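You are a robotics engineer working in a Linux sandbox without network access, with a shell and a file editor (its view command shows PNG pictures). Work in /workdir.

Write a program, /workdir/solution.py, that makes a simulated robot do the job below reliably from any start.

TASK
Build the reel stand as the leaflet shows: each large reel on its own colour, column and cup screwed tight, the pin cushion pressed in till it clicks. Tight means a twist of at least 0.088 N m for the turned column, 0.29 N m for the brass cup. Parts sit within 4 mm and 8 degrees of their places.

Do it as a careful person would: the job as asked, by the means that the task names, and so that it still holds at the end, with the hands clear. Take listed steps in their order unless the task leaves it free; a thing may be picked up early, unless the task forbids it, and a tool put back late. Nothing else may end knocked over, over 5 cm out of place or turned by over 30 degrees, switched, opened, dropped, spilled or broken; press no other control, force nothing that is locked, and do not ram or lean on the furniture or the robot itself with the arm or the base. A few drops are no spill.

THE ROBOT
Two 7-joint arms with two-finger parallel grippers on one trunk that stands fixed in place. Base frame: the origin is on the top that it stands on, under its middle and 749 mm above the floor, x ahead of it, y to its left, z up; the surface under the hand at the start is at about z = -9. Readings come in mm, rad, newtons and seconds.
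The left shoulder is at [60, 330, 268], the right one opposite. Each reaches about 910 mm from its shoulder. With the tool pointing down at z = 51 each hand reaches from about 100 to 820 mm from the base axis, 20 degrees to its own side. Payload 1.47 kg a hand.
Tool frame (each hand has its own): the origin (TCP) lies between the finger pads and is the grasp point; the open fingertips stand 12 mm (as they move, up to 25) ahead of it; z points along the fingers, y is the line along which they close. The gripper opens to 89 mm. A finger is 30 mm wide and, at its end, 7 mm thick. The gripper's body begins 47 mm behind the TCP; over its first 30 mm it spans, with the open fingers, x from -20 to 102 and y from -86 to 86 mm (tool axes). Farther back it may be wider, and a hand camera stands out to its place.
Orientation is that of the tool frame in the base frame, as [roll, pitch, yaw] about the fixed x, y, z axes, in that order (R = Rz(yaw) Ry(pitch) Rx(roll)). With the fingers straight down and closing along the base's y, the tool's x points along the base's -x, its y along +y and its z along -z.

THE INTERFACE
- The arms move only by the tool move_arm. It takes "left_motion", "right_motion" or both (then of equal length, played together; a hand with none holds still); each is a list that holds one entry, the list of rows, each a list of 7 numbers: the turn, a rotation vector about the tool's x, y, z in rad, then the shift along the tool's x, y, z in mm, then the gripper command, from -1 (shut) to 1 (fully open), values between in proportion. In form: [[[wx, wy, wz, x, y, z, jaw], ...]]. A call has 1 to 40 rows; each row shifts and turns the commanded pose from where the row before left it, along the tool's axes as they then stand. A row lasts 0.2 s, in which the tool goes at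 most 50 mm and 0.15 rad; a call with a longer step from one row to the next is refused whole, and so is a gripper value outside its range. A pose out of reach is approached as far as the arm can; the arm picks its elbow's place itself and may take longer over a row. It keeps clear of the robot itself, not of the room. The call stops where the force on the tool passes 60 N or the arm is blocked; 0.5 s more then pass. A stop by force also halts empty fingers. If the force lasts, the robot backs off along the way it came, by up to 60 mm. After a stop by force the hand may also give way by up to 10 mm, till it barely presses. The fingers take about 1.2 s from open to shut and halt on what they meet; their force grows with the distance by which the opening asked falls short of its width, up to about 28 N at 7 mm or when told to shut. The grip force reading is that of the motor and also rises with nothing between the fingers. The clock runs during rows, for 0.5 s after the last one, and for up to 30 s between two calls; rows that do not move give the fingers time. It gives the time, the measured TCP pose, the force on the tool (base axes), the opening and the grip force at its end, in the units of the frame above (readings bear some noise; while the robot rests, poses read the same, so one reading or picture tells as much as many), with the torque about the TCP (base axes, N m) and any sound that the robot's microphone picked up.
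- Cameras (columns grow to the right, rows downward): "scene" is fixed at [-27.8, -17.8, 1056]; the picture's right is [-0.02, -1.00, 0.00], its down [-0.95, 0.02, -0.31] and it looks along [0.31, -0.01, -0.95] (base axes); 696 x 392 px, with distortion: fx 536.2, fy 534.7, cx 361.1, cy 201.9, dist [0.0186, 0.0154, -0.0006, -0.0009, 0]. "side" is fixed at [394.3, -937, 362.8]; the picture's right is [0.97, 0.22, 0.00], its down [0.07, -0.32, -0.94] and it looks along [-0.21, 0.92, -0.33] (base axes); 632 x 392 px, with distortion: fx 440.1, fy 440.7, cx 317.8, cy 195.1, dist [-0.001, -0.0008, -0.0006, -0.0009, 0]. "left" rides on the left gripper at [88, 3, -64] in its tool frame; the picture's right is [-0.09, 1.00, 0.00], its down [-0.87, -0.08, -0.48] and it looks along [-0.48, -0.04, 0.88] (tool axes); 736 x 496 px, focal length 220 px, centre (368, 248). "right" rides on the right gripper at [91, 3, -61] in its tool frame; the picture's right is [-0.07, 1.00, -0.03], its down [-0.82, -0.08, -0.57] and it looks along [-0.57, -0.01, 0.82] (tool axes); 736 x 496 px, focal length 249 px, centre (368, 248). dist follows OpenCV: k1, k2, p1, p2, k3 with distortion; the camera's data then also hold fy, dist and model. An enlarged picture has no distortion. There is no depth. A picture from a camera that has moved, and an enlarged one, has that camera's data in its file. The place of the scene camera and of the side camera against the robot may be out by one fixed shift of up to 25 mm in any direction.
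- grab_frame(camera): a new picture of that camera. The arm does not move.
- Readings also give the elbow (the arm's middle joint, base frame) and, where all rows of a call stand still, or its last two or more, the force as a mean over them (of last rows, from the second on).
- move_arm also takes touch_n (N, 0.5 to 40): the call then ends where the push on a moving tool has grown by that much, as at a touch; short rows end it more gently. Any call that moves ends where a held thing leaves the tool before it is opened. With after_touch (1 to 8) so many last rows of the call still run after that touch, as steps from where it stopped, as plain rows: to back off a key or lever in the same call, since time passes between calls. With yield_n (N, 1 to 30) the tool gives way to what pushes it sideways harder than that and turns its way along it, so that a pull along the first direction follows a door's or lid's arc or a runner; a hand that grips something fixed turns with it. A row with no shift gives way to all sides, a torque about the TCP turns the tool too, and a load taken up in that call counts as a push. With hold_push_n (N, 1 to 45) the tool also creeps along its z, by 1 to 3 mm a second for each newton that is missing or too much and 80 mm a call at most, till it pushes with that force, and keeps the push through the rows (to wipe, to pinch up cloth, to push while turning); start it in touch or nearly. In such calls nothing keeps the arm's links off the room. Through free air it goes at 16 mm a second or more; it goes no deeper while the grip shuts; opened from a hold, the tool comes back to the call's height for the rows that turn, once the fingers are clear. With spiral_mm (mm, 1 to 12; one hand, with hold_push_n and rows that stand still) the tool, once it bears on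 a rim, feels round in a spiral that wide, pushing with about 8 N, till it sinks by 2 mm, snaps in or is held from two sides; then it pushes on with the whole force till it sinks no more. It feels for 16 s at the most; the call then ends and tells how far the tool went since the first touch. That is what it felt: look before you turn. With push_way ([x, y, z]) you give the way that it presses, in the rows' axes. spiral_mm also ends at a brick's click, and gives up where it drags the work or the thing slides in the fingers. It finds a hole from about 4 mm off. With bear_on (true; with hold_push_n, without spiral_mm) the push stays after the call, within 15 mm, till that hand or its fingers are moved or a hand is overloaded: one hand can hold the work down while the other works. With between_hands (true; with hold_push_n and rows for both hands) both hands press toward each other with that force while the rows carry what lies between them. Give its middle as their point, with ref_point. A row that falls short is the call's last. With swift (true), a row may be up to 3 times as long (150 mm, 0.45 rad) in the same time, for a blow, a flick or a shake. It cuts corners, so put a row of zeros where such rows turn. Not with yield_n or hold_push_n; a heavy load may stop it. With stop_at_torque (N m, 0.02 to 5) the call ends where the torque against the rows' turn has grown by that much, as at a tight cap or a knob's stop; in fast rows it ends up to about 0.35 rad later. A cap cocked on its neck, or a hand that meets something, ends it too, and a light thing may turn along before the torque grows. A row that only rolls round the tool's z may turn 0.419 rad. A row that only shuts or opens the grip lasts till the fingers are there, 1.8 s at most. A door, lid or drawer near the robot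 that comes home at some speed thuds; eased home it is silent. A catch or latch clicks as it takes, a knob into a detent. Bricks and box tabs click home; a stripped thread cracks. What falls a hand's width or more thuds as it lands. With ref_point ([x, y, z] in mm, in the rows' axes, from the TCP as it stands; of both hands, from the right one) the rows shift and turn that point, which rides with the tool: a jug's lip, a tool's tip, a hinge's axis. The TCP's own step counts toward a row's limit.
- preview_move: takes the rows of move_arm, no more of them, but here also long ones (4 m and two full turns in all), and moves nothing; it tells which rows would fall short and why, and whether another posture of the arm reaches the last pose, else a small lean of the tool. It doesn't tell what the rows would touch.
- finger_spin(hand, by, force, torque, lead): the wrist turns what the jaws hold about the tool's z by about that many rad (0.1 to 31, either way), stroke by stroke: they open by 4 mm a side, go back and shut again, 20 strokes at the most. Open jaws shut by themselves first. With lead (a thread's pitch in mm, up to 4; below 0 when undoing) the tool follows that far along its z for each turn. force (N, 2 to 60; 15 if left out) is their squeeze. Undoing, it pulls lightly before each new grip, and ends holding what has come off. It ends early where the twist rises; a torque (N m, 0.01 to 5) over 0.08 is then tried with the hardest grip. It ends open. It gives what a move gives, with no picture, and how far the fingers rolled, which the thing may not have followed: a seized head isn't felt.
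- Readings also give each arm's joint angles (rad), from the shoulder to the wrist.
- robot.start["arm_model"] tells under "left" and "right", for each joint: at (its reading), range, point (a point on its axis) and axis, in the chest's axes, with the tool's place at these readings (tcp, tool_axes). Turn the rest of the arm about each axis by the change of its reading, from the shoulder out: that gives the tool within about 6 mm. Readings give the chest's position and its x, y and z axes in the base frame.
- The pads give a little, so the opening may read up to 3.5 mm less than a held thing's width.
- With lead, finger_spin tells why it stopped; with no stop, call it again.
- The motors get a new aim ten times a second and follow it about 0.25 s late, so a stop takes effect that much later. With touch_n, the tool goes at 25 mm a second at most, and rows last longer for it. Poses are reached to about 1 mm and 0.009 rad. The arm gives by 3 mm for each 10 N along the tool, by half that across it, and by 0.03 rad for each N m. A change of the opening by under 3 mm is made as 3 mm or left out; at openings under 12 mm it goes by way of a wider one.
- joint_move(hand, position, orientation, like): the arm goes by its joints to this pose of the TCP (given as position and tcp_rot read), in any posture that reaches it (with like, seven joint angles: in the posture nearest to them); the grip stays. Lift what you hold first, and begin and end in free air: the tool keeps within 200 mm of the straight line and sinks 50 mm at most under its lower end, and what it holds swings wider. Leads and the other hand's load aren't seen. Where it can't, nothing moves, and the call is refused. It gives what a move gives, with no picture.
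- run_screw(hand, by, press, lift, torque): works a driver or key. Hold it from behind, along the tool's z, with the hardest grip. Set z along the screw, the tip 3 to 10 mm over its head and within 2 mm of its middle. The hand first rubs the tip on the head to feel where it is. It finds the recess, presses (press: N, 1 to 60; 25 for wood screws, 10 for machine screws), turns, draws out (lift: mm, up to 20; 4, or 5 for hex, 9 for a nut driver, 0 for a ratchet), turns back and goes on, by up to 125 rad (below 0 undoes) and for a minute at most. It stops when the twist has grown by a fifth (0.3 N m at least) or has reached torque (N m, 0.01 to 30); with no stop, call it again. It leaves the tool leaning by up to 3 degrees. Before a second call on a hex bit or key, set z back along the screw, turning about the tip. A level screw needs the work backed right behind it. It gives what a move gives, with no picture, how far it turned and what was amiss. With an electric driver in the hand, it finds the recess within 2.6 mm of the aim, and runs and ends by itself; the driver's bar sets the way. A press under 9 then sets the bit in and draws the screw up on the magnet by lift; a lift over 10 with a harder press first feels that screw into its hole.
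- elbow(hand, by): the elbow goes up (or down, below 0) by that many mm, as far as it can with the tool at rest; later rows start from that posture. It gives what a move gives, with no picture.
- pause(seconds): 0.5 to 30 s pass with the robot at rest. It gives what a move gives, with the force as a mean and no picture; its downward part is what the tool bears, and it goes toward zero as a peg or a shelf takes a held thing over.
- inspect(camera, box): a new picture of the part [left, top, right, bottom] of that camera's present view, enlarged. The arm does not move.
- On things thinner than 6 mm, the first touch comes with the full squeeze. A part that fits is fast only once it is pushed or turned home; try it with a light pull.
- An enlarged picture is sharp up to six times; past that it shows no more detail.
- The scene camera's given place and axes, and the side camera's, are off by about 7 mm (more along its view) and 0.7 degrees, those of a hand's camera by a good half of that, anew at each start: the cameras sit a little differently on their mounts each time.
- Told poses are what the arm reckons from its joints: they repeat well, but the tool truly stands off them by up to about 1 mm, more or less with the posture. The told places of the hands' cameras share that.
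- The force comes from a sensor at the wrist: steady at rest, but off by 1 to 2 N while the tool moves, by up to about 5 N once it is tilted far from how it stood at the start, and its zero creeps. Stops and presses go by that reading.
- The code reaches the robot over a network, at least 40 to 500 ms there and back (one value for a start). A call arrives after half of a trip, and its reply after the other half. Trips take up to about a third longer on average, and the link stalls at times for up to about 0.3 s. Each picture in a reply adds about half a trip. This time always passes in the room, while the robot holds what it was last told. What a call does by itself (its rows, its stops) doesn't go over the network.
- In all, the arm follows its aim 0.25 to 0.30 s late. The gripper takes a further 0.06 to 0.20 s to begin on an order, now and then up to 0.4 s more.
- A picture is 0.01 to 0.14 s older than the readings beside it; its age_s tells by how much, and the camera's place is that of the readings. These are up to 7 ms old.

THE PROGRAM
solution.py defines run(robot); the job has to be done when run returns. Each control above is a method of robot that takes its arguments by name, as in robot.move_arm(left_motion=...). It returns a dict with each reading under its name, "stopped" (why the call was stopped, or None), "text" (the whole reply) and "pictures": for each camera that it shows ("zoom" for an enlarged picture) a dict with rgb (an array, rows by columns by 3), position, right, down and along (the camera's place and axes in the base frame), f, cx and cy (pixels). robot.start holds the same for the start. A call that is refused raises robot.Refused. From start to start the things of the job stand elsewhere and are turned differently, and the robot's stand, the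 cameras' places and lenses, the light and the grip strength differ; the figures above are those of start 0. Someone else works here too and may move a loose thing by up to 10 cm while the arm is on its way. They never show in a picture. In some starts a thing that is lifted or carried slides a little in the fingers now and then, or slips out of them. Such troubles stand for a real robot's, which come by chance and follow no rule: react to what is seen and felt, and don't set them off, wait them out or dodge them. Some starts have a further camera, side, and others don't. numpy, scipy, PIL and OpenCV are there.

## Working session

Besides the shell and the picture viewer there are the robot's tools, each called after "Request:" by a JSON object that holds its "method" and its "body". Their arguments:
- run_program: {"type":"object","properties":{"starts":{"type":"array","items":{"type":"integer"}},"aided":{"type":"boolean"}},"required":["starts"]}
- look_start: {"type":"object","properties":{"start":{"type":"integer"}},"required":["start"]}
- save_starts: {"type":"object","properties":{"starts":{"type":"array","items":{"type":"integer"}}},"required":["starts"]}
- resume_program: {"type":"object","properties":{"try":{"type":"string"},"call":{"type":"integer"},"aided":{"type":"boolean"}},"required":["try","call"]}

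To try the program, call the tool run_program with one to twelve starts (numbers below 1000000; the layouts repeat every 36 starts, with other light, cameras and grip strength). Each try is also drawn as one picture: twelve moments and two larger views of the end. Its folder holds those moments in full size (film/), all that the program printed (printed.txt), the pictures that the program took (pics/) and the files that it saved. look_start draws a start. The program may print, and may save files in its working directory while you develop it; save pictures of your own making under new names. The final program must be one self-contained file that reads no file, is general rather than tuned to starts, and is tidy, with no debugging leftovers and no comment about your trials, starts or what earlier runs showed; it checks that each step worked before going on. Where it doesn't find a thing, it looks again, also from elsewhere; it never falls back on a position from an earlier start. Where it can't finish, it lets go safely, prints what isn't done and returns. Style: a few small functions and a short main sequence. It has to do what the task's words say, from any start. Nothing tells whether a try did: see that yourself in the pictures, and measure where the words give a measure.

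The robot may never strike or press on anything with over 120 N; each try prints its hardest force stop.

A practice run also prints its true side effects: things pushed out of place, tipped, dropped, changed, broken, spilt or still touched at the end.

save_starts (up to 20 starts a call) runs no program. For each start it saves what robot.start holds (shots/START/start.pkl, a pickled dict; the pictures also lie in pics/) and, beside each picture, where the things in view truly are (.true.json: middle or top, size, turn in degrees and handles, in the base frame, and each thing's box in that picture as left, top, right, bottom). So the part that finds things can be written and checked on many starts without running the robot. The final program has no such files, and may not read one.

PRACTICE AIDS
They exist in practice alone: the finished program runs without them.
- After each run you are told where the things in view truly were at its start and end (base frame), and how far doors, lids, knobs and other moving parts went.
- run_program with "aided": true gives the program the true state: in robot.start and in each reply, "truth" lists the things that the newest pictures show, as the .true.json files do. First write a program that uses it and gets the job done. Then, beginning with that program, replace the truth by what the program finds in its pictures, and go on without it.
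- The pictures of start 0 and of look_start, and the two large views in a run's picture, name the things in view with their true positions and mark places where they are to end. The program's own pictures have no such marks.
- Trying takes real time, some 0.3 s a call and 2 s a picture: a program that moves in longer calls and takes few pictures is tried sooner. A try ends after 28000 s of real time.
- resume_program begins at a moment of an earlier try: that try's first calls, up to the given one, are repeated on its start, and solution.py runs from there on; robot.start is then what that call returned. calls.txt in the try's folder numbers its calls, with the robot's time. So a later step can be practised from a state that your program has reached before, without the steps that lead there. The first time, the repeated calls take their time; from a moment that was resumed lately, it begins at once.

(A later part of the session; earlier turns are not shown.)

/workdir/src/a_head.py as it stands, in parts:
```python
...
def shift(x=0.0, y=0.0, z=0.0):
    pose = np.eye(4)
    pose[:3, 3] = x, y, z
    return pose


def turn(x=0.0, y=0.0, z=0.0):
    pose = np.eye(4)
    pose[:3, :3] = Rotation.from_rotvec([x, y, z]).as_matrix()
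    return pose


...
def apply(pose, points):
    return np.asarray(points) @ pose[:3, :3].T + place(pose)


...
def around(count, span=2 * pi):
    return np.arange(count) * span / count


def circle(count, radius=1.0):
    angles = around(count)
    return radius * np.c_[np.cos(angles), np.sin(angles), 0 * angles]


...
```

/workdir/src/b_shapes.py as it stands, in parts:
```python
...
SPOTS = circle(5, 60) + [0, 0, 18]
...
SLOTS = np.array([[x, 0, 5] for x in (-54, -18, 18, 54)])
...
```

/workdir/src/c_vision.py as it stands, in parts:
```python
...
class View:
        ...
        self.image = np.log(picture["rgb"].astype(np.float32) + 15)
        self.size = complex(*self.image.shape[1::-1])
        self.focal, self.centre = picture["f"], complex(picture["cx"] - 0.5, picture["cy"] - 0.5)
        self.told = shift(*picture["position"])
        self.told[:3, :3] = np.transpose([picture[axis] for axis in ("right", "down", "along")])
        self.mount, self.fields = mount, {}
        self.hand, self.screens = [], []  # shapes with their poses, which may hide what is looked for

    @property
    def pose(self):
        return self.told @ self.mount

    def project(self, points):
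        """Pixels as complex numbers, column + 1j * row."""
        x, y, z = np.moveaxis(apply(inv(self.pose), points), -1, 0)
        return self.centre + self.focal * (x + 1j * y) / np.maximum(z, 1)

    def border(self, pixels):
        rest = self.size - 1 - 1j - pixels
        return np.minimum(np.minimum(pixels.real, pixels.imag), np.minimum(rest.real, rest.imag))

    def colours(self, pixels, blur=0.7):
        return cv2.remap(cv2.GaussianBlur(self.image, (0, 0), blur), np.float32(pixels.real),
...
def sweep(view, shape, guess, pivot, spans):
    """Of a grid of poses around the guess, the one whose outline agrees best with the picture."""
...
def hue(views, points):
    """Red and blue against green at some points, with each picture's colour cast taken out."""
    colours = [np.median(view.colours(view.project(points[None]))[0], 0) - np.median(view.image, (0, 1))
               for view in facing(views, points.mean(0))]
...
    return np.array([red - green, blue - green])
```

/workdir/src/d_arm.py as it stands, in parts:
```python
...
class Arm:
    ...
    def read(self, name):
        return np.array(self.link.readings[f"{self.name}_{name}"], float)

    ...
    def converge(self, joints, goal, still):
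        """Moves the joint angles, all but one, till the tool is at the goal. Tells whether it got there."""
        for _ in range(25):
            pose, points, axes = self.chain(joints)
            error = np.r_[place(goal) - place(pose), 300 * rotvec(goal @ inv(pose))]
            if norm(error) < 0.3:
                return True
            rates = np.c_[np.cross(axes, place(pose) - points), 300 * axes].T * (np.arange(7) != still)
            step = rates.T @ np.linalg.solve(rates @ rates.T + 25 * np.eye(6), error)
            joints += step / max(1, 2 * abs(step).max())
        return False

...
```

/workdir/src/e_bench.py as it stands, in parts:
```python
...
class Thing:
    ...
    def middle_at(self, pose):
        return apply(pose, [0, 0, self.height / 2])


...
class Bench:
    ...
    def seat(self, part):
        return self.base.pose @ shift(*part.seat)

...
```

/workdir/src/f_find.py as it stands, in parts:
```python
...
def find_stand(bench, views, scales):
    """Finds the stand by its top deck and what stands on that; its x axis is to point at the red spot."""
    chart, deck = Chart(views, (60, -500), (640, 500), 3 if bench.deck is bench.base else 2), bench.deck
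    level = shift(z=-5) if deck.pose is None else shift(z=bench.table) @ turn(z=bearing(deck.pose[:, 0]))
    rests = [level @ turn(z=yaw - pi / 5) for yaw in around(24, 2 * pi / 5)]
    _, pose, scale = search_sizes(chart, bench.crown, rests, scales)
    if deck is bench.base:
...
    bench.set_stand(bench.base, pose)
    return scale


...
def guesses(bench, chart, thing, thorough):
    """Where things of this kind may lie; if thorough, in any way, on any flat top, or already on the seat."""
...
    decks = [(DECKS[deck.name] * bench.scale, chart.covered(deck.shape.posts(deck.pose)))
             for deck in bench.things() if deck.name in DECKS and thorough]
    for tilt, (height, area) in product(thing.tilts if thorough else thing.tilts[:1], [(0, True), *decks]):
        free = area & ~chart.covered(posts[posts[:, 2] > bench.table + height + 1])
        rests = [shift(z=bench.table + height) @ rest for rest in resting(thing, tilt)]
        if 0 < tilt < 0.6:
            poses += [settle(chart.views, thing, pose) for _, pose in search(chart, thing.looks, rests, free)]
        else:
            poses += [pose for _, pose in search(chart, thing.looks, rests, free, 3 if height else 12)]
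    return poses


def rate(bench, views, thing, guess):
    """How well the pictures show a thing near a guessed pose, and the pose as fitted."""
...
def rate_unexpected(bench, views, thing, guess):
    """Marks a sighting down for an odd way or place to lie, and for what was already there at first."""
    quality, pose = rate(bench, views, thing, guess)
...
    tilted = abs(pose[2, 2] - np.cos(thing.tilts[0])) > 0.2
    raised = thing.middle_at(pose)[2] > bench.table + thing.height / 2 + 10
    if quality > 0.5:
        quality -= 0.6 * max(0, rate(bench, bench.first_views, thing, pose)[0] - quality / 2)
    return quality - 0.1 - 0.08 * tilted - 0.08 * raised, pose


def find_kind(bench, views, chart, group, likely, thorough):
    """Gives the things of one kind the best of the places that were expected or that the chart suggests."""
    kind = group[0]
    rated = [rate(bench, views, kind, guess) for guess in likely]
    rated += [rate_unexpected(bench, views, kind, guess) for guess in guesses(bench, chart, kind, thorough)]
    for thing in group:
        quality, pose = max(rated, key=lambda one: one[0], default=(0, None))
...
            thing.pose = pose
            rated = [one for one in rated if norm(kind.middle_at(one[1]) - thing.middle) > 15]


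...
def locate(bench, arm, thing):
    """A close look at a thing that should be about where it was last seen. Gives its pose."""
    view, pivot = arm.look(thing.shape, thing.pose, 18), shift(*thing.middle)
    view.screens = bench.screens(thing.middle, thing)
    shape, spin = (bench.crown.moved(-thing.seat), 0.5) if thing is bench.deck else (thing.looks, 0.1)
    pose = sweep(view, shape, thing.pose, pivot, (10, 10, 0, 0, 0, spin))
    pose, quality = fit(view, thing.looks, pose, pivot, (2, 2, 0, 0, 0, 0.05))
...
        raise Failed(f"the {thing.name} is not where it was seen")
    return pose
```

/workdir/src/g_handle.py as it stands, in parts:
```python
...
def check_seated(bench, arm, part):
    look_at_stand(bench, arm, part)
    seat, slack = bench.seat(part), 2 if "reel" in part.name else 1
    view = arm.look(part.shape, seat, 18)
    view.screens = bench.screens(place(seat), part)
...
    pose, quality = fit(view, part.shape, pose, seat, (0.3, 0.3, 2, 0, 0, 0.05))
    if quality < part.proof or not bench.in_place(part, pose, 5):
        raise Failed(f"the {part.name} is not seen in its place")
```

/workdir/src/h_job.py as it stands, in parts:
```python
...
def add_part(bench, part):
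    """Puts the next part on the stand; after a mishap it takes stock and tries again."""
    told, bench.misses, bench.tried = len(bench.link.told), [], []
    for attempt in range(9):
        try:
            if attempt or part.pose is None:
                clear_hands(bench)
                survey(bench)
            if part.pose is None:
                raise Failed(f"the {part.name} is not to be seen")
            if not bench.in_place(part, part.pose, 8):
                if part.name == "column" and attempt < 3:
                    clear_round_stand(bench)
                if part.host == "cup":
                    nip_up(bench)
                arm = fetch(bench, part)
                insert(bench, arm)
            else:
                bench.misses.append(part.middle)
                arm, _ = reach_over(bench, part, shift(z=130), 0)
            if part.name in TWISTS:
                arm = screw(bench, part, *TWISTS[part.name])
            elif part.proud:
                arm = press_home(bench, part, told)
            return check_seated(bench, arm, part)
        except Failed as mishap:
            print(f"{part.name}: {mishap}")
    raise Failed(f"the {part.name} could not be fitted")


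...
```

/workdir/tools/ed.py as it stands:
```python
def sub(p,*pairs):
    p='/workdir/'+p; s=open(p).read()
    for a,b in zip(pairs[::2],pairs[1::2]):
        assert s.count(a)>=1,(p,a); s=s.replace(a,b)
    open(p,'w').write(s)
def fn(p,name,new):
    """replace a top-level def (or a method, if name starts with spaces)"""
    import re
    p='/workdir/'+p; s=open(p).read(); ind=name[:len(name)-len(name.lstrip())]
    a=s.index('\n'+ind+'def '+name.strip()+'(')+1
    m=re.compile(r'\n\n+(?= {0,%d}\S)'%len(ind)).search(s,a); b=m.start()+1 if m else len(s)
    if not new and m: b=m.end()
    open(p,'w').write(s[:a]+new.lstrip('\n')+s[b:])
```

```bash
cd /workdir; rm -rf /tmp/src_bak42; cp -r src /tmp/src_bak42; cat > /tmp/e1.py <<'EOF'
exec(open('/workdir/tools/ed.py').read())
sub('src/c_vision.py', "    red, green, blue = np.mean(colours, 0)\n", "    red, green, blue = np.mean(colours or [np.zeros(3)], 0)\n")
sub('src/f_find.py', """        hues = [hue(views, apply(pose, (circle(12, 12) + spot) * scale * bench.scale)) for spot in SPOTS]
        pose = pose @ turn(z=around(5)[np.argmax(np.array(hues)[:, 0])])
""", """        reds = [hue(views, apply(pose, (circle(12, 12) + spot) * scale * bench.scale))[0] for spot in SPOTS]
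        reds[0] += 0.3 * bench.sized  # the spot known as the red one may be covered by now
        pose = pose @ turn(z=around(5)[np.argmax(reds)])
""",
"""    \"\"\"Where the chart suggests that things of this kind lie; if thorough, in any way and on any flat top.\"\"\"
    posts, poses = bench.posts(), []
""", """    \"\"\"Where things of this kind may lie; if thorough, in any way, on any flat top, or already on the seat.\"\"\"
    posts, poses = bench.posts(), [bench.seat(thing)] if thorough and thing.lay is not None else []
    if thing.name == "pin" and bench.block.pose is not None:
        poses += [bench.block.pose @ shift(*slot * bench.scale) for slot in SLOTS]
""",
"""    quality, pose = rate(bench, views, thing, guess)
    tilted =""", """    quality, pose = rate(bench, views, thing, guess)
    if any(one.name == thing.name and norm((one.middle - thing.middle_at(pose))[:2]) < 18 for one in bench.built):
        return 0, pose
    tilted =""",
"""        if quality > 0.4:
            thing.pose = pose""", """        if quality > (0.3 if thorough and thing is kind else 0.4):
            thing.pose = pose""",
"""    if sought.lay is not None:
        expected.append((sought.name, bench.seat(sought)))
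""", "",
"""        if name == "pin" and bench.block.pose is not None:
            likely += [bench.block.pose @ shift(*slot * bench.scale) for slot in SLOTS]
""", "",
"    if quality < 0.55:\n", "    if quality < thing.proof:\n")
sub('src/e_bench.py', """    @property
    def height(self):""", """    @property
    def proof(self):
        \"\"\"The share of its outline that a close look has to show; a pin's few edges are easily matched by chance.\"\"\"
        return 0.77 if self.name == "pin" else 0.55

    @property
    def height(self):""")
sub('src/g_handle.py', "    pose = sweep(view, part.shape, seat, seat, (slack, slack, 8, 0, 0, pi / 4))\n",
 "    pose = sweep(view, part.shape, shift(z=3) @ seat, seat, (slack, slack, 5, 0, 0, pi / 4))\n",
 "    if quality < 0.5 or not bench.in_place", "    if quality < part.proof or not bench.in_place")
sub('src/h_job.py', "range(7)", "range(9)")
EOF
python3 /tmp/e1.py; tools/mk; ls runs/04[02]*/sv1.pkl | wc -l; time tools/tf runs/04[02]*/sv1.pkl
```

```text
1419 /workdir/solution.py
16
040 213/sv1 26s tier 83 > 20 | block 84 > 57 | colum 68 > 30 | cup 81 > 55 | cushi 87 > 43 | large 80 78 74 70 65 > 22 | small 74 71 67 63 > 37 | pin 83 82 82 82 > 37
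040 248/sv1 27s tier 83 > 16 | block 85 > 28 | colum 79 > 59 | cup 83 > 63 | cushi 87 > 54 | large 83 79 78 76 67 > 21 | small 69 68 66 63 > 32 | pin 85 84 84 83 > 32
040 250/sv1 27s tier 83 > 19 | block 86 > 65 | colum 78 > 52 | cup 83 > 56 | cushi 87 > 64 | large 83 82 81 78 77 > 20 | small 77 76 67 66 > 30 | pin 85 85 85 85 > 59
040 252/sv1 26s tier 83 > 16 | block 83 > 56 | colum 79 > 32 | cup 85 > 46 | cushi 81 > 53 | large 84 75 74 71 58 > 40 | small 65 57 57 56 > 24 | pin 85 85 85 85 > 56
040 253/sv1 26s tier 82 > 20 | block 84 > 62 | colum 69 > 36 | cup 84 > 52 | cushi 80 > 44 | large 79 78 78 73 62 > 26 | small 75 72 65 63 > 41 | pin 85 85 85 85 > 56
040 254/sv1 23s tier 84 > 13 | block 84 > 59 | colum 73 > 41 | cup 83 > 44 | cushi 82 > 55 | large 77 76 70 67 64 > 34 | small 81 70 65 58 > 38 | pin 85 84 84 84 > 31
040 255/sv1 25s tier 86 > 15 | block 86 > 67 | colum 79 > 32 | cup 83 > 54 | cushi 86 > 53 | large 86 81 78 76 75 > 30 | small 75 73 72 72 > 33 | pin 85 85 85 83 > 64
040 257/sv1 23s tier 81 > 25 | block 87 > 56 | colum 75 > 36 | cup 84 > 51 | cushi 87 > 49 | large 85 84 84 83 75 > 21 | small 80 79 74 69 > 43 | pin 85 85 83 83 > 52
042 249/sv1 25s tier 85 > 16 | block 80 > 55 | colum 63 > 38 | cup 84 > 39 | cushi 86 > 32 | large 81 78 78 70 66 > 22 | small 76 72 68 58 > 43 | pin 85 85 84 84 > 40
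042 258/sv1 27s tier 83 > 21 | block 86 > 72 | colum 74 > 30 | cup 81 > 51 | cushi 87 > 60 | large 85 84 84 81 75 > 39 | small 79 78 60 52 > 38 | pin 84 84 83 81 > 51
042 259/sv1 24s tier 82 > 20 | block 86 > 64 | colum 77 > 28 | cup 85 > 54 | cushi 87 > 52 | large 82 72 68 65 65 > 23 | small 81 73 68 67 > 28 | pin 85 85 85 85 > 64
042 260/sv1 24s tier 85 > 17 | block 86 > 64 | colum 71 > 38 | cup 82 > 53 | cushi 85 > 57 | large 83 82 82 79 78 > 16 | small 72 72 71 68 > 27 | pin 83 83 81 81 > 81
042 261/sv1 24s tier 86 > 16 | block 86 > 58 | colum 78 > 38 | cup 79 > 59 | cushi 87 > 51 | large 85 83 83 83 74 > 36 | small 81 80 76 71 > 33 | pin 83 83 83 82 > 35
042 262/sv1 25s tier 81 > 20 | block 86 > 65 | colum 74 > 38 | cup 82 > 54 | cushi 80 > 61 | large 81 79 77 72 63 > 28 | small 72 71 69 65 > 34 | pin 83 82 81 80 > 33
042 264/sv1 25s tier 86 > 22 | block 86 > 56 | colum 72 > 36 | cup 85 > 47 | cushi 85 > 43 | large 81 80 79 77 73 > 22 | small 74 71 67 59 > 33 | pin 84 84 82 82 > 28
042 265/sv1 24s tier 84 > 15 | block 83 > 64 | colum 80 > 33 | cup 80 > 54 | cushi 87 > 54 | large 83 80 78 70 64 > 38 | small 80 79 72 71 > 37 | pin 85 85 85 85 > 58
real	3m26.321s
user	6m36.040s
sys	0m8.310s
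```

```bash
cd /workdir; cat > /tmp/e2.py <<'EOF'
exec(open('/workdir/tools/ed.py').read())
sub('src/f_find.py', """        poses += [bench.block.pose @ shift(*slot * bench.scale) for slot in SLOTS]
""", """        poses += [bench.block.pose @ shift(*slot * bench.scale) for slot in SLOTS]
        if not thorough:
            return poses
""")
EOF
python3 /tmp/e2.py; tools/mk; for s in 249 258 260 261 265; do echo $s; grep -E "DROP|survey|FAILED in (locate|take|check_s)" runs/042_start$s/log.txt | cut -c1-110 | awk '/survey/{n++; printf "sv%d ", n; next} {print}' ; done
```

```text
1421 /workdir/solution.py
249
sv1 sv2 426 DROP large reel [ 401.7 -105.6  124.7]
sv3 sv4 989 DROP cushion [ 341.1 -195.5  138.2]
sv5 sv6 258
sv1 414 DROP tier [248.6 -97.8 184.2]
sv2 476 FAILED in locate the base is not where it was seen q 0.47
476 FAILED in check_seated the base is not where it was seen q 0.47
sv3 729 DROP pin [287.2 383.6 239.2]
sv4 914 DROP small reel [302.9 -22.4 254.8]
sv5 260
sv1 462 DROP cup [385.5  43.3 192.8]
sv2 708 DROP pin [399.8 -71.4 244.3]
sv3 752 FAILED in locate the pin is not where it was seen q 0.35
sv4 795 FAILED in check_seated the pin is not seen in its place q 0.23
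sv5 839 FAILED in locate the pin is not where it was seen q 0.20
sv6 1050 DROP cushion [ 264.5 -370.   105.2]
sv7 sv8 261
sv1 447 FAILED in take the fingers did not get hold q 0.93
sv2 629 DROP pin [262.2  10.6 293. ]
sv3 677 FAILED in locate the pin is not where it was seen q 0.17
sv4 sv5 sv6 923 FAILED in locate the pin is not where it was seen q 0.25
sv7 989 FAILED in locate the pin is not where it was seen q 0.29
sv8 1031 FAILED in locate the pin is not where it was seen q 0.19
sv9 1072 FAILED in locate the pin is not where it was seen q 0.20
sv10 1114 FAILED in locate the pin is not where it was seen q 0.17
sv11 1155 FAILED in locate the pin is not where it was seen q 0.26
sv12 1305 DROP small reel [286.3 301.2 128.8]
sv13 265
sv1 583 DROP pin [289.2  31.4 275.9]
sv2 sv3 sv4 
```

```bash
cd /workdir; time ONLY=1 tools/tf runs/042_start249/sv{5,6}.pkl runs/042_start258/sv{4,5}.pkl runs/042_start260/sv{3,4,5,6,7,8}.pkl runs/042_start261/sv{3,4,5,6,7,8,9,10,11,12}.pkl runs/042_start265/sv{2,3,4}.pkl runs/035_start199/sv[2-9].pkl | cut -c1-220 | sort -V; grep -E "DROP|hold pin" runs/042_start{258,260,261,265}/log.txt | cut -c1-130; grep -E "locate pin" runs/042_start{258,260,261,265}/log.txt | cut -c1-130
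```

```text
035 199/sv2 69s block 92 > 22 | cup 75u(375,216,13)T179 > 53u(135,50,32)
035 199/sv3 27s block 64 > 24 | pin 94e(230,-3,118) > 59u(189,107,20)T89
042 249/sv5 52s block 74 > 30 | cushi 86u(340,-198,13) > 79u(271,-70,151)
042 249/sv6 51s block 74 > 28 | cushi 85u(339,-197,13) > 59u(271,-70,151)
042 258/sv4 34s block 92 > 33 | pin 94e(321,398,20) 93e(357,406,20) 90e(393,414,20) 50u(369,-4,34) > 41u(354,35,104)T89
042 258/sv5 38s block 66 > 32 | small 90e(448,-331,8) 83e(453,356,8) 78e(126,221,8) 57u(299,-23,116) > 38u(475,562,8)
042 260/sv3 31s block 84 > 36 | pin 92e(458,-191,24) 48u(449,-72,1)T89 > 42u(374,-45,19)T89
042 260/sv4 29s block 83 > 33 | pin 93e(458,-191,24) 44u(449,-72,1)T89 > 39u(424,107,19)
042 260/sv5 31s block 83 > 33 | pin 93e(458,-191,24) 45u(422,109,19) > 42u(449,-72,1)T89
042 260/sv6 32s block 83 > 34 | pin 92e(457,-191,24) 82u(398,-70,19) > 48u(241,-19,37)
042 260/sv7 57s block 76 > 35 | cushi 57u(263,-370,12) > 44u(312,-32,150)
042 260/sv8 56s block 76 > 34 | cushi 59u(264,-370,12) > 45u(313,-84,120)T54
042 261/sv3 29s block 92 > 32 | pin 93e(409,-122,23) 93e(417,-88,23) 92e(424,-55,23) 46u(247,116,35) > 34u(449,-31,19)T89
042 261/sv4 29s block 92 > 29 | pin 94e(409,-122,23) 92e(424,-55,23) 72u(453,-21,18) 47e(419,-89,23) > 47u(410,249,18)
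042 261/sv5 30s block 83 > 27 | pin 97e(298,-88,18) 92e(409,-121,23) 62u(219,92,35) > 48e(452,-25,18)
042 261/sv6 30s block 82 > 30 | pin 96e(286,-111,18) 92e(409,-121,23) 73e(424,-58,23) > 56u(268,-12,100)T89
042 261/sv7 29s block 84 > 27 | pin 92e(409,-122,23) 47u(-39,62,0)T89 > 42u(409,249,18)
042 261/sv8 29s block 80 > 30 | pin 65u(274,123,35) > 56u(268,-12,100)T89
042 261/sv9 30s block 79 > 30 | pin 39u(418,-88,23) > 35u(271,-12,100)T89
042 261/sv10 28s block 80 > 30 | pin 53u(219,91,35) > 44u(259,117,35)
042 261/sv11 29s block 77 > 31 | pin 45u(270,-13,100)T89 > 39u(418,-89,23)
042 261/sv12 28s block 80 > 30 | pin 54u(269,-12,100)T89 > 49u(259,118,35)
042 265/sv2 32s block 86 > 28 | pin 95e(367,-108,26) 95e(361,-73,26) 93e(373,-143,26) 38u(266,84,123) > 36u(28,-491,3)T89
042 265/sv3 30s block 72 > 24 | pin 52u(271,94,105)T89 > 41u(225,110,20)T89
042 265/sv4 32s block 70 > 23 | pin 87u(351,211,21) > 45u(227,112,20)T89
runs/042_start258/log.txt:414 DROP tier [248.6 -97.8 184.2]
runs/042_start258/log.txt:729 DROP pin [287.2 383.6 239.2]
runs/042_start258/log.txt:790    hold pin TRUE brass pin d [-4.3 -9.8 14.8] tilt 1 x [-0.4 -0.9  0. ]
runs/042_start258/log.txt:816    hold pin TRUE brass pin d [ 1.   0.1 -0.4] tilt 0 x [ 0.9 -0.5  0. ]
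runs/042_start258/log.txt:841    hold pin TRUE brass pin d [ 0.3  0.6 -0. ] tilt 0 x [ 0.5  0.9 -0. ]
runs/042_start258/log.txt:866    hold pin TRUE brass pin d [ 0.5  0.2 -0.5] tilt 0 x [ 0.9 -0.5  0. ]
runs/042_start258/log.txt:914 DROP small reel [302.9 -22.4 254.8]
runs/042_start260/log.txt:462 DROP cup [385.5  43.3 192.8]
runs/042_start260/log.txt:664    hold pin TRUE brass pin d [ 0.2 -0.6  0.8] tilt 0 x [ 1.   0.1 -0. ]
runs/042_start260/log.txt:688    hold pin TRUE brass pin d [ 0.2  0.1 -0.1] tilt 0 x [-0.1  1.   0. ]
runs/042_start260/log.txt:708 DROP pin [399.8 -71.4 244.3]
runs/042_start260/log.txt:892    hold pin TRUE brass pin d [-0.1  0.1  0.5] tilt 0 x [ 1.   0.1 -0. ]
runs/042_start260/log.txt:916    hold pin TRUE brass pin d [ 0.1 -0.2  0.3] tilt 1 x [-0.1  1.   0. ]
runs/042_start260/log.txt:1050 DROP cushion [ 264.5 -370.   105.2]
runs/042_start261/log.txt:629 DROP pin [262.2  10.6 293. ]
runs/042_start261/log.txt:733    hold pin TRUE brass pin d [-0.   0.2  0.7] tilt 0 x [ 1.  -0.2 -0. ]
runs/042_start261/log.txt:757    hold pin TRUE brass pin d [-0.3 -0.5 -0.8] tilt 0 x [-0. -1.  0.]
runs/042_start261/log.txt:764    hold pin TRUE brass pin d [-0.4 -0.9  0.5] tilt 0 x [-0. -1.  0.]
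runs/042_start261/log.txt:827    hold pin TRUE brass pin d [-0.6 -0.3  0.2] tilt 0 x [-0.  1.  0.]
runs/042_start261/log.txt:834    hold pin TRUE brass pin d [-1.2  4.4  3.6] tilt 0 x [-0.  1. -0.]
runs/042_start261/log.txt:897    hold pin TRUE brass pin d [-0.8 -0.2  0.1] tilt 0 x [ 0.4 -0.9 -0. ]
runs/042_start261/log.txt:906    hold pin TRUE brass pin d [-0.7 -0.2 -0.1] tilt 2 x [ 0.4 -0.9 -0. ]
runs/042_start261/log.txt:976    hold pin TRUE brass pin d [-2.   0.1 -0. ] tilt 0 x [1.  0.1 0. ]
runs/042_start261/log.txt:1225    hold pin TRUE brass pin d [0.  1.1 0.8] tilt 180 x [ 0.1  1.  -0. ]
runs/042_start261/log.txt:1234    hold pin TRUE brass pin d [-1.2  1.1  1.3] tilt 180 x [0.1 1.  0. ]
runs/042_start261/log.txt:1305 DROP small reel [286.3 301.2 128.8]
runs/042_start265/log.txt:583 DROP pin [289.2  31.4 275.9]
runs/042_start265/log.txt:642    hold pin TRUE brass pin d [-0.2 -1.   0.1] tilt 0 x [ 1.   0.1 -0. ]
runs/042_start265/log.txt:666    hold pin TRUE brass pin d [ 0.3 -0.2 -0.2] tilt 0 x [ 0.1 -1.  -0. ]
runs/042_start265/log.txt:693    hold pin TRUE brass pin d [ 0.2 -0.3 -0.4] tilt 0 x [1.  0.1 0. ]
runs/042_start265/log.txt:759    hold pin TRUE brass pin d [ -1.9   7.2 -11.8] tilt 0 x [ 0.2 -1.  -0. ]
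runs/042_start265/log.txt:767    hold pin TRUE brass pin d [-2.4  7.6 -6.1] tilt 0 x [ 0.2 -1.  -0. ]
runs/042_start265/log.txt:836    hold pin TRUE brass pin d [-0.8  0.8 -0. ] tilt 0 x [-0.3  1.  -0. ]
runs/042_start258/log.txt:722    locate pin l q 0.95 at [285.2 389.2  -1.7] moved [-0.6 -0.8] 0.9
runs/042_start258/log.txt:778    locate pin l q 0.70 at [277.1 380.8  -1.7] moved [-10.2  -7.6] 3.9
runs/042_start258/log.txt:805    locate pin l q 0.95 at [320.7 397.6  -1.7] moved [-1.  -0.4] 4.8
runs/042_start258/log.txt:830    locate pin l q 0.95 at [356.7 405.5  -1.7] moved [-1.1 -0.3] -0.7
runs/042_start258/log.txt:855    locate pin l q 0.95 at [392.4 413.6  -1.7] moved [-1.4 -1.1] -4.0
runs/042_start260/log.txt:654    locate pin r q 0.95 at [449.7 -85.9   3.1] moved [ 2.8 -0.2] -4.0
runs/042_start260/log.txt:677    locate pin r q 0.95 at [ 452.7 -121.1    3.1] moved [ 2.6 -0.2] 0.4
runs/042_start260/log.txt:701    locate pin r q 0.95 at [ 455.5 -156.1    3.1] moved [1.9 0.2] 7.6
runs/042_start260/log.txt:882    locate pin r q 0.97 at [400.2 -71.1  -1.8] moved [ 1.3 -0.6] 0.4
runs/042_start260/log.txt:906    locate pin r q 0.95 at [ 458.7 -191.1    3.1] moved [0.8 0.1] 5.7
runs/042_start261/log.txt:622    locate pin l q 0.94 at [430.8 -21.6   2.1] moved [-0.2 -0.3] 0.2
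runs/042_start261/log.txt:723    locate pin l q 0.94 at [423.6 -55.    2.1] moved [-0.8  0.1] 0.0
runs/042_start261/log.txt:747    locate pin l q 0.95 at [416.1 -88.5   2.1] moved [-3.3  0.8] -4.6
runs/042_start261/log.txt:817    locate pin r q 0.96 at [299.4 -88.8  -2.7] moved [ 1. -0.] -5.3
runs/042_start261/log.txt:887    locate pin r q 0.96 at [ 287.6 -111.5   -2.7] moved [1.  0.1] -4.7
runs/042_start261/log.txt:966    locate pin r q 0.95 at [ 410.1 -122.4    2.1] moved [ 0.5 -0.4] -0.1
runs/042_start261/log.txt:1201    locate pin l q 0.97 at [270.6 -34.4 100.5] moved [-0.9 -0.6] 5.8
runs/042_start265/log.txt:576    locate pin l q 0.95 at [356.9 -38.6   4.8] moved [0.7 0.8] -4.5
runs/042_start265/log.txt:632    locate pin l q 0.95 at [362.4 -73.2   4.8] moved [0.6 0.8] -0.5
runs/042_start265/log.txt:656    locate pin l q 0.95 at [ 368.  -107.6    4.8] moved [0.4 1.1] -1.3
runs/042_start265/log.txt:683    locate pin r q 0.95 at [ 372.9 -143.     4.8] moved [-0.4  0.2] -7.7
runs/042_start265/log.txt:749    locate pin l q 0.81 at [340.9 103.3 101.9] moved [5.1 0.7] 3.7
runs/042_start265/log.txt:826    locate pin l q 0.97 at [351.5 211.9  -0. ] moved [0.3 0.1] -6.4
real	7m35.993s
user	14m23.614s
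sys	0m28.452s
```

```bash
cd /workdir; tools/mk dev/hooks.py
```

```text
1510 /workdir/solution.py
```

Request:
{"method": "run_program", "body": {"starts": [298,302,303,304,305,306,309,310]}}

```text
start 298: the program ran to its end; ended at 1194 s after 828 calls; force stops 0; side effects: none; picture: runs/043_start298/film.png
truly, at the start (base frame, mm): reel stand base middle [314.0, 69.0, 23.0], turned -17.0 degrees; large red reel middle [343.0, -238.0, 18.0], turned -180.0 degrees; large yellow reel middle [219.0, 333.0, 18.0], turned 83.0 degrees; large green reel middle [392.0, 483.0, 18.0], turned 167.0 degrees; large blue reel middle [449.0, 205.0, 18.0], turned 58.0 degrees; large pink reel middle [526.0, -275.0, 18.0], turned -43.0 degrees; upper tier middle [297.0, -153.0, 10.0], turned -102.0 degrees; brass pin middle [445.0, -98.0, 23.0], turned -42.0 degrees; small white reel middle [458.0, -54.0, 11.0], turned -50.0 degrees; brass pin middle [434.0, -131.0, 23.0], turned 153.0 degrees; small white reel middle [274.0, 286.0, 11.0], turned -46.0 degrees; brass pin middle [423.0, -163.0, 23.0], turned -30.0 degrees; small white reel middle [528.0, 202.0, 11.0], turned 157.0 degrees; brass pin middle [412.0, -196.0, 23.0], turned 178.0 degrees; small white reel middle [344.0, -326.0, 11.0], turned -91.0 degrees; turned column middle [163.0, 147.0, 11.0], turned 95.0 degrees
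truly, at the end (base frame, mm): reel stand base middle [316.0, 68.0, 23.0], turned -17.0 degrees; large red reel middle [299.0, 13.0, 35.0], turned -71.0 degrees; large yellow reel middle [363.0, 34.0, 35.0], turned 82.0 degrees; large green reel middle [363.0, 102.0, 35.0], turned 116.0 degrees; large blue reel middle [298.0, 122.0, 35.0], turned 39.0 degrees; large pink reel middle [258.0, 67.0, 35.0], turned -5.0 degrees; upper tier middle [316.0, 67.0, 97.0], turned -107.0 degrees; brass pin middle [303.0, 27.0, 107.0], turned 3.0 degrees; small white reel middle [304.0, 27.0, 112.0], turned -47.0 degrees; brass pin middle [356.0, 55.0, 107.0], turned 117.0 degrees; small white reel middle [356.0, 55.0, 112.0], turned -171.0 degrees; brass pin middle [328.0, 108.0, 107.0], turned 0.0 degrees; small white reel middle [328.0, 108.0, 112.0], turned 103.0 degrees; brass pin middle [275.0, 80.0, 107.0], turned 154.0 degrees; small white reel middle [275.0, 80.0, 112.0], turned -108.0 degrees; turned column middle [316.0, 68.0, 67.0], turned -165.0 degrees
The reel stand is built.

start 302: the program ran to its end; ended at 1473 s after 844 calls; force stops 0; side effects: none; picture: runs/043_start302/film.png
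truly, at the start (base frame, mm): reel stand base middle [289.0, -27.0, 21.0], turned -101.0 degrees; large red reel middle [158.0, 91.0, 16.0], turned -169.0 degrees; large yellow reel middle [425.0, -140.0, 16.0], turned -100.0 degrees; large green reel middle [440.0, 294.0, 16.0], turned -111.0 degrees; large blue reel middle [385.0, -386.0, 16.0], turned -171.0 degrees; large pink reel middle [429.0, 56.0, 16.0], turned 121.0 degrees; upper tier middle [203.0, -220.0, 8.0], turned -28.0 degrees; brass pin middle [370.0, -195.0, 21.0], turned -11.0 degrees; small white reel middle [366.0, 368.0, 9.0], turned -87.0 degrees; brass pin middle [380.0, -230.0, 21.0], turned 10.0 degrees; small white reel middle [368.0, 204.0, 9.0], turned 133.0 degrees; brass pin middle [391.0, -265.0, 21.0], turned -130.0 degrees; small white reel middle [495.0, 216.0, 9.0], turned -65.0 degrees; brass pin middle [402.0, -300.0, 21.0], turned -27.0 degrees; small white reel middle [448.0, -385.0, 9.0], turned 90.0 degrees; turned column middle [217.0, 229.0, 9.0], turned -137.0 degrees
truly, at the end (base frame, mm): reel stand base middle [285.0, -23.0, 21.0], turned -116.0 degrees; large red reel middle [231.0, 5.0, 34.0], turned 149.0 degrees; large yellow reel middle [242.0, -66.0, 34.0], turned -127.0 degrees; large green reel middle [314.0, -77.0, 34.0], turned -153.0 degrees; large blue reel middle [346.0, -13.0, 34.0], turned -153.0 degrees; large pink reel middle [295.0, 38.0, 34.0], turned 128.0 degrees; upper tier middle [286.0, -23.0, 100.0], turned 169.0 degrees; brass pin middle [242.0, -14.0, 111.0], turned -30.0 degrees; small white reel middle [330.0, -31.0, 116.0], turned -99.0 degrees; brass pin middle [277.0, -67.0, 111.0], turned 81.0 degrees; small white reel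 middle [242.0, -15.0, 116.0], turned 145.0 degrees; brass pin middle [330.0, -31.0, 111.0], turned -133.0 degrees; small white reel middle [277.0, -67.0, 116.0], turned 158.0 degrees; brass pin middle [294.0, 22.0, 111.0], turned 51.0 degrees; small white reel middle [294.0, 21.0, 116.0], turned 173.0 degrees; turned column middle [285.0, -23.0, 68.0], turned 132.0 degrees
The reel stand is built.

start 303: the program ran to its end; ended at 1359 s after 933 calls; force stops 0; side effects: none; picture: runs/043_start303/film.png
truly, at the start (base frame, mm): reel stand base middle [349.0, 55.0, 26.0], turned -102.0 degrees; large red reel middle [473.0, 337.0, 22.0], turned -58.0 degrees; large yellow reel middle [504.0, 19.0, 22.0], turned 17.0 degrees; large green reel middle [174.0, 202.0, 22.0], turned 57.0 degrees; large blue reel middle [218.0, 380.0, 22.0], turned -164.0 degrees; large pink reel middle [360.0, -356.0, 22.0], turned 32.0 degrees; upper tier middle [312.0, -129.0, 14.0], turned 8.0 degrees; brass pin middle [447.0, -114.0, 26.0], turned -65.0 degrees; small white reel middle [480.0, 283.0, 15.0], turned -115.0 degrees; brass pin middle [439.0, -149.0, 26.0], turned 23.0 degrees; small white reel middle [131.0, -192.0, 15.0], turned 19.0 degrees; brass pin middle [432.0, -183.0, 26.0], turned 141.0 degrees; small white reel middle [372.0, 358.0, 15.0], turned 91.0 degrees; brass pin middle [424.0, -218.0, 26.0], turned 38.0 degrees; small white reel middle [362.0, -263.0, 15.0], turned -18.0 degrees; turned column middle [179.0, 73.0, 15.0], turned 141.0 degrees
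truly, at the end (base frame, mm): reel stand base middle [349.0, 57.0, 26.0], turned -102.0 degrees; large red reel middle [292.0, 69.0, 39.0], turned 37.0 degrees; large yellow reel middle [320.0, 5.0, 39.0], turned 24.0 degrees; large green reel middle [389.0, 13.0, 39.0], turned -50.0 degrees; large blue reel middle [404.0, 80.0, 39.0], turned -105.0 degrees; large pink reel middle [343.0, 115.0, 39.0], turned 94.0 degrees; upper tier middle [350.0, 57.0, 103.0], turned 77.0 degrees; brass pin middle [308.0, 66.0, 114.0], turned -100.0 degrees; small white reel middle [309.0, 66.0, 119.0], turned -164.0 degrees; brass pin middle [341.0, 15.0, 114.0], turned 81.0 degrees; small white reel middle [392.0, 48.0, 119.0], turned 164.0 degrees; small white reel middle [340.0, 15.0, 119.0], turned -7.0 degrees; brass pin middle [360.0, 100.0, 114.0], turned 87.0 degrees; small white reel middle [360.0, 100.0, 119.0], turned 49.0 degrees; turned column middle [349.0, 57.0, 72.0], turned 126.0 degrees; brass cup middle [349.0, 57.0, 131.0], turned -158.0 degrees
large reel: the fingers did not get hold
The reel stand is built.

start 304: the program ran to its end; ended at 1547 s after 901 calls; force stops 0; side effects: none; picture: runs/043_start304/film.png
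truly, at the start (base frame, mm): reel stand base middle [253.0, -68.0, 24.0], turned -169.0 degrees; large red reel middle [326.0, 141.0, 19.0], turned -47.0 degrees; large yellow reel middle [512.0, -308.0, 19.0], turned 76.0 degrees; large green reel middle [198.0, -378.0, 19.0], turned -157.0 degrees; large blue reel middle [334.0, 245.0, 19.0], turned 18.0 degrees; large pink reel middle [406.0, 254.0, 19.0], turned -16.0 degrees; upper tier middle [229.0, -262.0, 11.0], turned -47.0 degrees; brass pin middle [428.0, -241.0, 24.0], turned 66.0 degrees; small white reel middle [332.0, -456.0, 12.0], turned 177.0 degrees; brass pin middle [437.0, -277.0, 24.0], turned 136.0 degrees; small white reel middle [269.0, 81.0, 12.0], turned -89.0 degrees; brass pin middle [447.0, -312.0, 24.0], turned 13.0 degrees; small white reel middle [421.0, -24.0, 12.0], turned 107.0 degrees; brass pin middle [456.0, -348.0, 24.0], turned 92.0 degrees; small white reel middle [459.0, 107.0, 12.0], turned -13.0 degrees; turned column middle [133.0, 152.0, 12.0], turned -178.0 degrees
truly, at the end (base frame, mm): reel stand base middle [253.0, -66.0, 24.0], turned -169.0 degrees; large red reel middle [241.0, -6.0, 37.0], turned -52.0 degrees; large yellow reel middle [191.0, -59.0, 37.0], turned 101.0 degrees; large green reel middle [228.0, -121.0, 37.0], turned 90.0 degrees; large blue reel middle [298.0, -108.0, 37.0], turned -65.0 degrees; large pink reel middle [306.0, -37.0, 37.0], turned -154.0 degrees; upper tier middle [253.0, -66.0, 103.0], turned 12.0 degrees; brass pin middle [244.0, -22.0, 114.0], turned 150.0 degrees; small white reel middle [297.0, -56.0, 119.0], turned 133.0 degrees; brass pin middle [209.0, -75.0, 114.0], turned 131.0 degrees; small white reel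 middle [244.0, -22.0, 119.0], turned -116.0 degrees; brass pin middle [262.0, -110.0, 114.0], turned -59.0 degrees; small white reel middle [209.0, -76.0, 119.0], turned 76.0 degrees; brass pin middle [297.0, -57.0, 114.0], turned 111.0 degrees; small white reel middle [262.0, -109.0, 119.0], turned -8.0 degrees; turned column middle [253.0, -66.0, 71.0], turned 171.0 degrees
column: stopped in row 3 (right hand): the held thing left the tool; the commanded pose is now the measured one
The reel stand is built.

start 305: the program ran to its end; ended at 27 s after 16 calls; force stops 0; side effects: none; picture: runs/043_start305/film.png
truly, at the start (base frame, mm): reel stand base middle [327.0, 17.0, 20.0], turned -96.0 degrees; large red reel middle [202.0, 315.0, 15.0], turned 163.0 degrees; large yellow reel middle [387.0, 324.0, 15.0], turned -171.0 degrees; large green reel middle [484.0, -409.0, 15.0], turned 0.0 degrees; large blue reel middle [380.0, -138.0, 15.0], turned 144.0 degrees; large pink reel middle [255.0, 153.0, 15.0], turned 140.0 degrees; upper tier middle [257.0, -216.0, 7.0], turned -103.0 degrees; brass pin middle [464.0, -173.0, 20.0], turned 73.0 degrees; small white reel middle [149.0, 74.0, 8.0], turned 55.0 degrees; brass pin middle [457.0, -209.0, 20.0], turned -3.0 degrees; small white reel middle [339.0, -450.0, 8.0], turned 46.0 degrees; brass pin middle [450.0, -245.0, 20.0], turned -103.0 degrees; small white reel middle [421.0, 199.0, 8.0], turned -84.0 degrees; brass pin middle [443.0, -280.0, 20.0], turned 19.0 degrees; small white reel middle [123.0, 126.0, 8.0], turned -61.0 degrees; turned column middle [307.0, 219.0, 8.0], turned -26.0 degrees
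truly, at the end (base frame, mm): reel stand base middle [327.0, 17.0, 20.0], turned -96.0 degrees; large red reel middle [202.0, 315.0, 15.0], turned 163.0 degrees; large yellow reel middle [387.0, 324.0, 15.0], turned -171.0 degrees; large green reel middle [484.0, -409.0, 15.0], turned 0.0 degrees; large blue reel middle [380.0, -138.0, 15.0], turned 144.0 degrees; large pink reel middle [255.0, 153.0, 15.0], turned 140.0 degrees; upper tier middle [257.0, -216.0, 7.0], turned -103.0 degrees; brass pin middle [464.0, -173.0, 20.0], turned 73.0 degrees; small white reel middle [149.0, 74.0, 8.0], turned 55.0 degrees; brass pin middle [457.0, -209.0, 20.0], turned -3.0 degrees; small white reel middle [339.0, -450.0, 8.0], turned 46.0 degrees; brass pin middle [450.0, -245.0, 20.0], turned -103.0 degrees; small white reel middle [421.0, 199.0, 8.0], turned -84.0 degrees; brass pin middle [443.0, -280.0, 20.0], turned 19.0 degrees; small white reel middle [123.0, 126.0, 8.0], turned -61.0 degrees; turned column middle [307.0, 219.0, 8.0], turned -26.0 degrees
Stopped, as stopped in row 3 (left hand): the arm was blocked (forearm on something outside); the commanded pose is now the measured one. Not done: column, large reel, large reel, large reel, large reel, large reel, tier, cup, pin, pin, pin, pin, small reel, small reel, small reel, small reel, cushion.

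start 306: the program ran to its end; ended at 1623 s after 869 calls; force stops 0; side effects: none; picture: runs/043_start306/film.png
truly, at the start (base frame, mm): reel stand base middle [246.0, 176.0, 24.0], turned -88.0 degrees; large red reel middle [384.0, 418.0, 19.0], turned -30.0 degrees; large yellow reel middle [417.0, 306.0, 19.0], turned -87.0 degrees; large green reel middle [175.0, 313.0, 19.0], turned -89.0 degrees; large blue reel middle [73.0, 208.0, 19.0], turned -7.0 degrees; large pink reel middle [192.0, 434.0, 19.0], turned 128.0 degrees; upper tier middle [268.0, -5.0, 11.0], turned -66.0 degrees; brass pin middle [404.0, 50.0, 24.0], turned 70.0 degrees; small white reel middle [556.0, -163.0, 12.0], turned -154.0 degrees; brass pin middle [411.0, 15.0, 24.0], turned 26.0 degrees; small white reel middle [271.0, -192.0, 12.0], turned 129.0 degrees; brass pin middle [418.0, -21.0, 24.0], turned -105.0 degrees; small white reel middle [361.0, 133.0, 12.0], turned -166.0 degrees; brass pin middle [424.0, -57.0, 24.0], turned -63.0 degrees; small white reel middle [411.0, -275.0, 12.0], turned 68.0 degrees; turned column middle [271.0, 380.0, 12.0], turned 48.0 degrees
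truly, at the end (base frame, mm): reel stand base middle [247.0, 174.0, 24.0], turned -91.0 degrees; large red reel middle [186.0, 175.0, 37.0], turned -13.0 degrees; large yellow reel middle [228.0, 117.0, 37.0], turned -89.0 degrees; large green reel middle [294.0, 137.0, 37.0], turned -110.0 degrees; large blue reel middle [296.0, 209.0, 37.0], turned 84.0 degrees; large pink reel middle [229.0, 232.0, 37.0], turned -140.0 degrees; upper tier middle [247.0, 174.0, 102.0], turned -2.0 degrees; brass pin middle [203.0, 175.0, 113.0], turned 111.0 degrees; small white reel middle [291.0, 173.0, 118.0], turned -83.0 degrees; brass pin middle [246.0, 130.0, 113.0], turned -28.0 degrees; small white reel middle [246.0, 130.0, 118.0], turned -166.0 degrees; brass pin middle [292.0, 173.0, 113.0], turned -68.0 degrees; small white reel middle [204.0, 176.0, 118.0], turned -148.0 degrees; brass pin middle [249.0, 219.0, 113.0], turned -108.0 degrees; small white reel middle [249.0, 218.0, 118.0], turned 141.0 degrees; turned column middle [247.0, 174.0, 71.0], turned 103.0 degrees
cup: the fingers did not get hold
The reel stand is built.

start 309: the program ran to its end; ended at 1648 s after 1074 calls; force stops 0; side effects: none; picture: runs/043_start309/film.png
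truly, at the start (base frame, mm): reel stand base middle [308.0, -32.0, 19.0], turned -92.0 degrees; large red reel middle [242.0, 359.0, 14.0], turned 99.0 degrees; large yellow reel middle [110.0, 41.0, 14.0], turned 38.0 degrees; large green reel middle [62.0, 188.0, 14.0], turned -53.0 degrees; large blue reel middle [242.0, 168.0, 14.0], turned 68.0 degrees; large pink reel middle [457.0, -375.0, 14.0], turned 109.0 degrees; upper tier middle [310.0, -244.0, 6.0], turned -77.0 degrees; brass pin middle [416.0, -149.0, 19.0], turned 156.0 degrees; small white reel middle [352.0, -432.0, 7.0], turned -90.0 degrees; brass pin middle [416.0, -187.0, 19.0], turned -15.0 degrees; small white reel middle [192.0, -466.0, 7.0], turned 16.0 degrees; brass pin middle [416.0, -225.0, 19.0], turned 50.0 degrees; small white reel middle [361.0, 223.0, 7.0], turned 37.0 degrees; brass pin middle [416.0, -263.0, 19.0], turned -14.0 degrees; small white reel middle [126.0, -171.0, 7.0], turned -47.0 degrees; turned column middle [475.0, -188.0, 7.0], turned 83.0 degrees
truly, at the end (base frame, mm): reel stand base middle [310.0, -30.0, 19.0], turned -94.0 degrees; large red reel middle [247.0, -27.0, 33.0], turned -62.0 degrees; large yellow reel middle [288.0, -89.0, 33.0], turned 35.0 degrees; large green reel middle [359.0, -71.0, 33.0], turned 61.0 degrees; large blue reel middle [363.0, 5.0, 33.0], turned 62.0 degrees; large pink reel middle [295.0, 31.0, 33.0], turned -167.0 degrees; upper tier middle [310.0, -30.0, 101.0], turned -3.0 degrees; brass pin middle [313.0, 16.0, 113.0], turned 141.0 degrees; small white reel middle [314.0, 15.0, 118.0], turned 122.0 degrees; brass pin middle [263.0, -27.0, 113.0], turned -27.0 degrees; small white reel middle [358.0, -32.0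, 118.0], turned -163.0 degrees; brass pin middle [308.0, -77.0, 113.0], turned 115.0 degrees; small white reel middle [307.0, -77.0, 118.0], turned -46.0 degrees; brass pin middle [357.0, -32.0, 113.0], turned -34.0 degrees; small white reel middle [263.0, -27.0, 118.0], turned -76.0 degrees; turned column middle [310.0, -30.0, 68.0], turned 151.0 degrees
tier: the base is not where it was seen
pin: the pin does not go home
small reel: stopped in row 6 (right hand): the held thing left the tool; the commanded pose is now the measured one
The reel stand is built.

start 310: the program ran to its end; ended at 1411 s after 822 calls; force stops 0; side effects: none; picture: runs/043_start310/film.png
truly, at the start (base frame, mm): reel stand base middle [272.0, -41.0, 20.0], turned -73.0 degrees; large red reel middle [274.0, -399.0, 15.0], turned 114.0 degrees; large yellow reel middle [105.0, 235.0, 15.0], turned 58.0 degrees; large green reel middle [481.0, -254.0, 15.0], turned -66.0 degrees; large blue reel middle [376.0, 95.0, 15.0], turned 153.0 degrees; large pink reel middle [67.0, 137.0, 15.0], turned -81.0 degrees; upper tier middle [228.0, -234.0, 6.0], turned -163.0 degrees; brass pin middle [424.0, -145.0, 20.0], turned -96.0 degrees; small white reel middle [346.0, -228.0, 7.0], turned -87.0 degrees; brass pin middle [420.0, -182.0, 20.0], turned 101.0 degrees; small white reel middle [422.0, -420.0, 7.0], turned -160.0 degrees; brass pin middle [416.0, -220.0, 20.0], turned -105.0 degrees; small white reel middle [510.0, 99.0, 7.0], turned 12.0 degrees; brass pin middle [412.0, -257.0, 20.0], turned 31.0 degrees; small white reel middle [316.0, 332.0, 7.0], turned -89.0 degrees; turned column middle [295.0, 221.0, 7.0], turned -148.0 degrees
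truly, at the end (base frame, mm): reel stand base middle [271.0, -39.0, 20.0], turned -73.0 degrees; large red reel middle [210.0, -57.0, 33.0], turned 34.0 degrees; large yellow reel middle [269.0, -101.0, 33.0], turned 35.0 degrees; large green reel middle [329.0, -59.0, 33.0], turned -44.0 degrees; large blue reel middle [307.0, 11.0, 33.0], turned 150.0 degrees; large pink reel middle [234.0, 13.0, 33.0], turned -24.0 degrees; upper tier middle [270.0, -39.0, 100.0], turned -163.0 degrees; brass pin middle [226.0, -52.0, 112.0], turned -106.0 degrees; small white reel middle [227.0, -52.0, 117.0], turned -69.0 degrees; brass pin middle [283.0, -83.0, 112.0], turned 156.0 degrees; small white reel middle [257.0, 4.0, 117.0], turned -105.0 degrees; brass pin middle [314.0, -26.0, 112.0], turned -124.0 degrees; small white reel middle [283.0, -83.0, 117.0], turned -21.0 degrees; brass pin middle [257.0, 5.0, 112.0], turned 122.0 degrees; small white reel middle [314.0, -26.0, 117.0], turned -93.0 degrees; turned column middle [271.0, -39.0, 68.0], turned 126.0 degrees
The reel stand is built.
```

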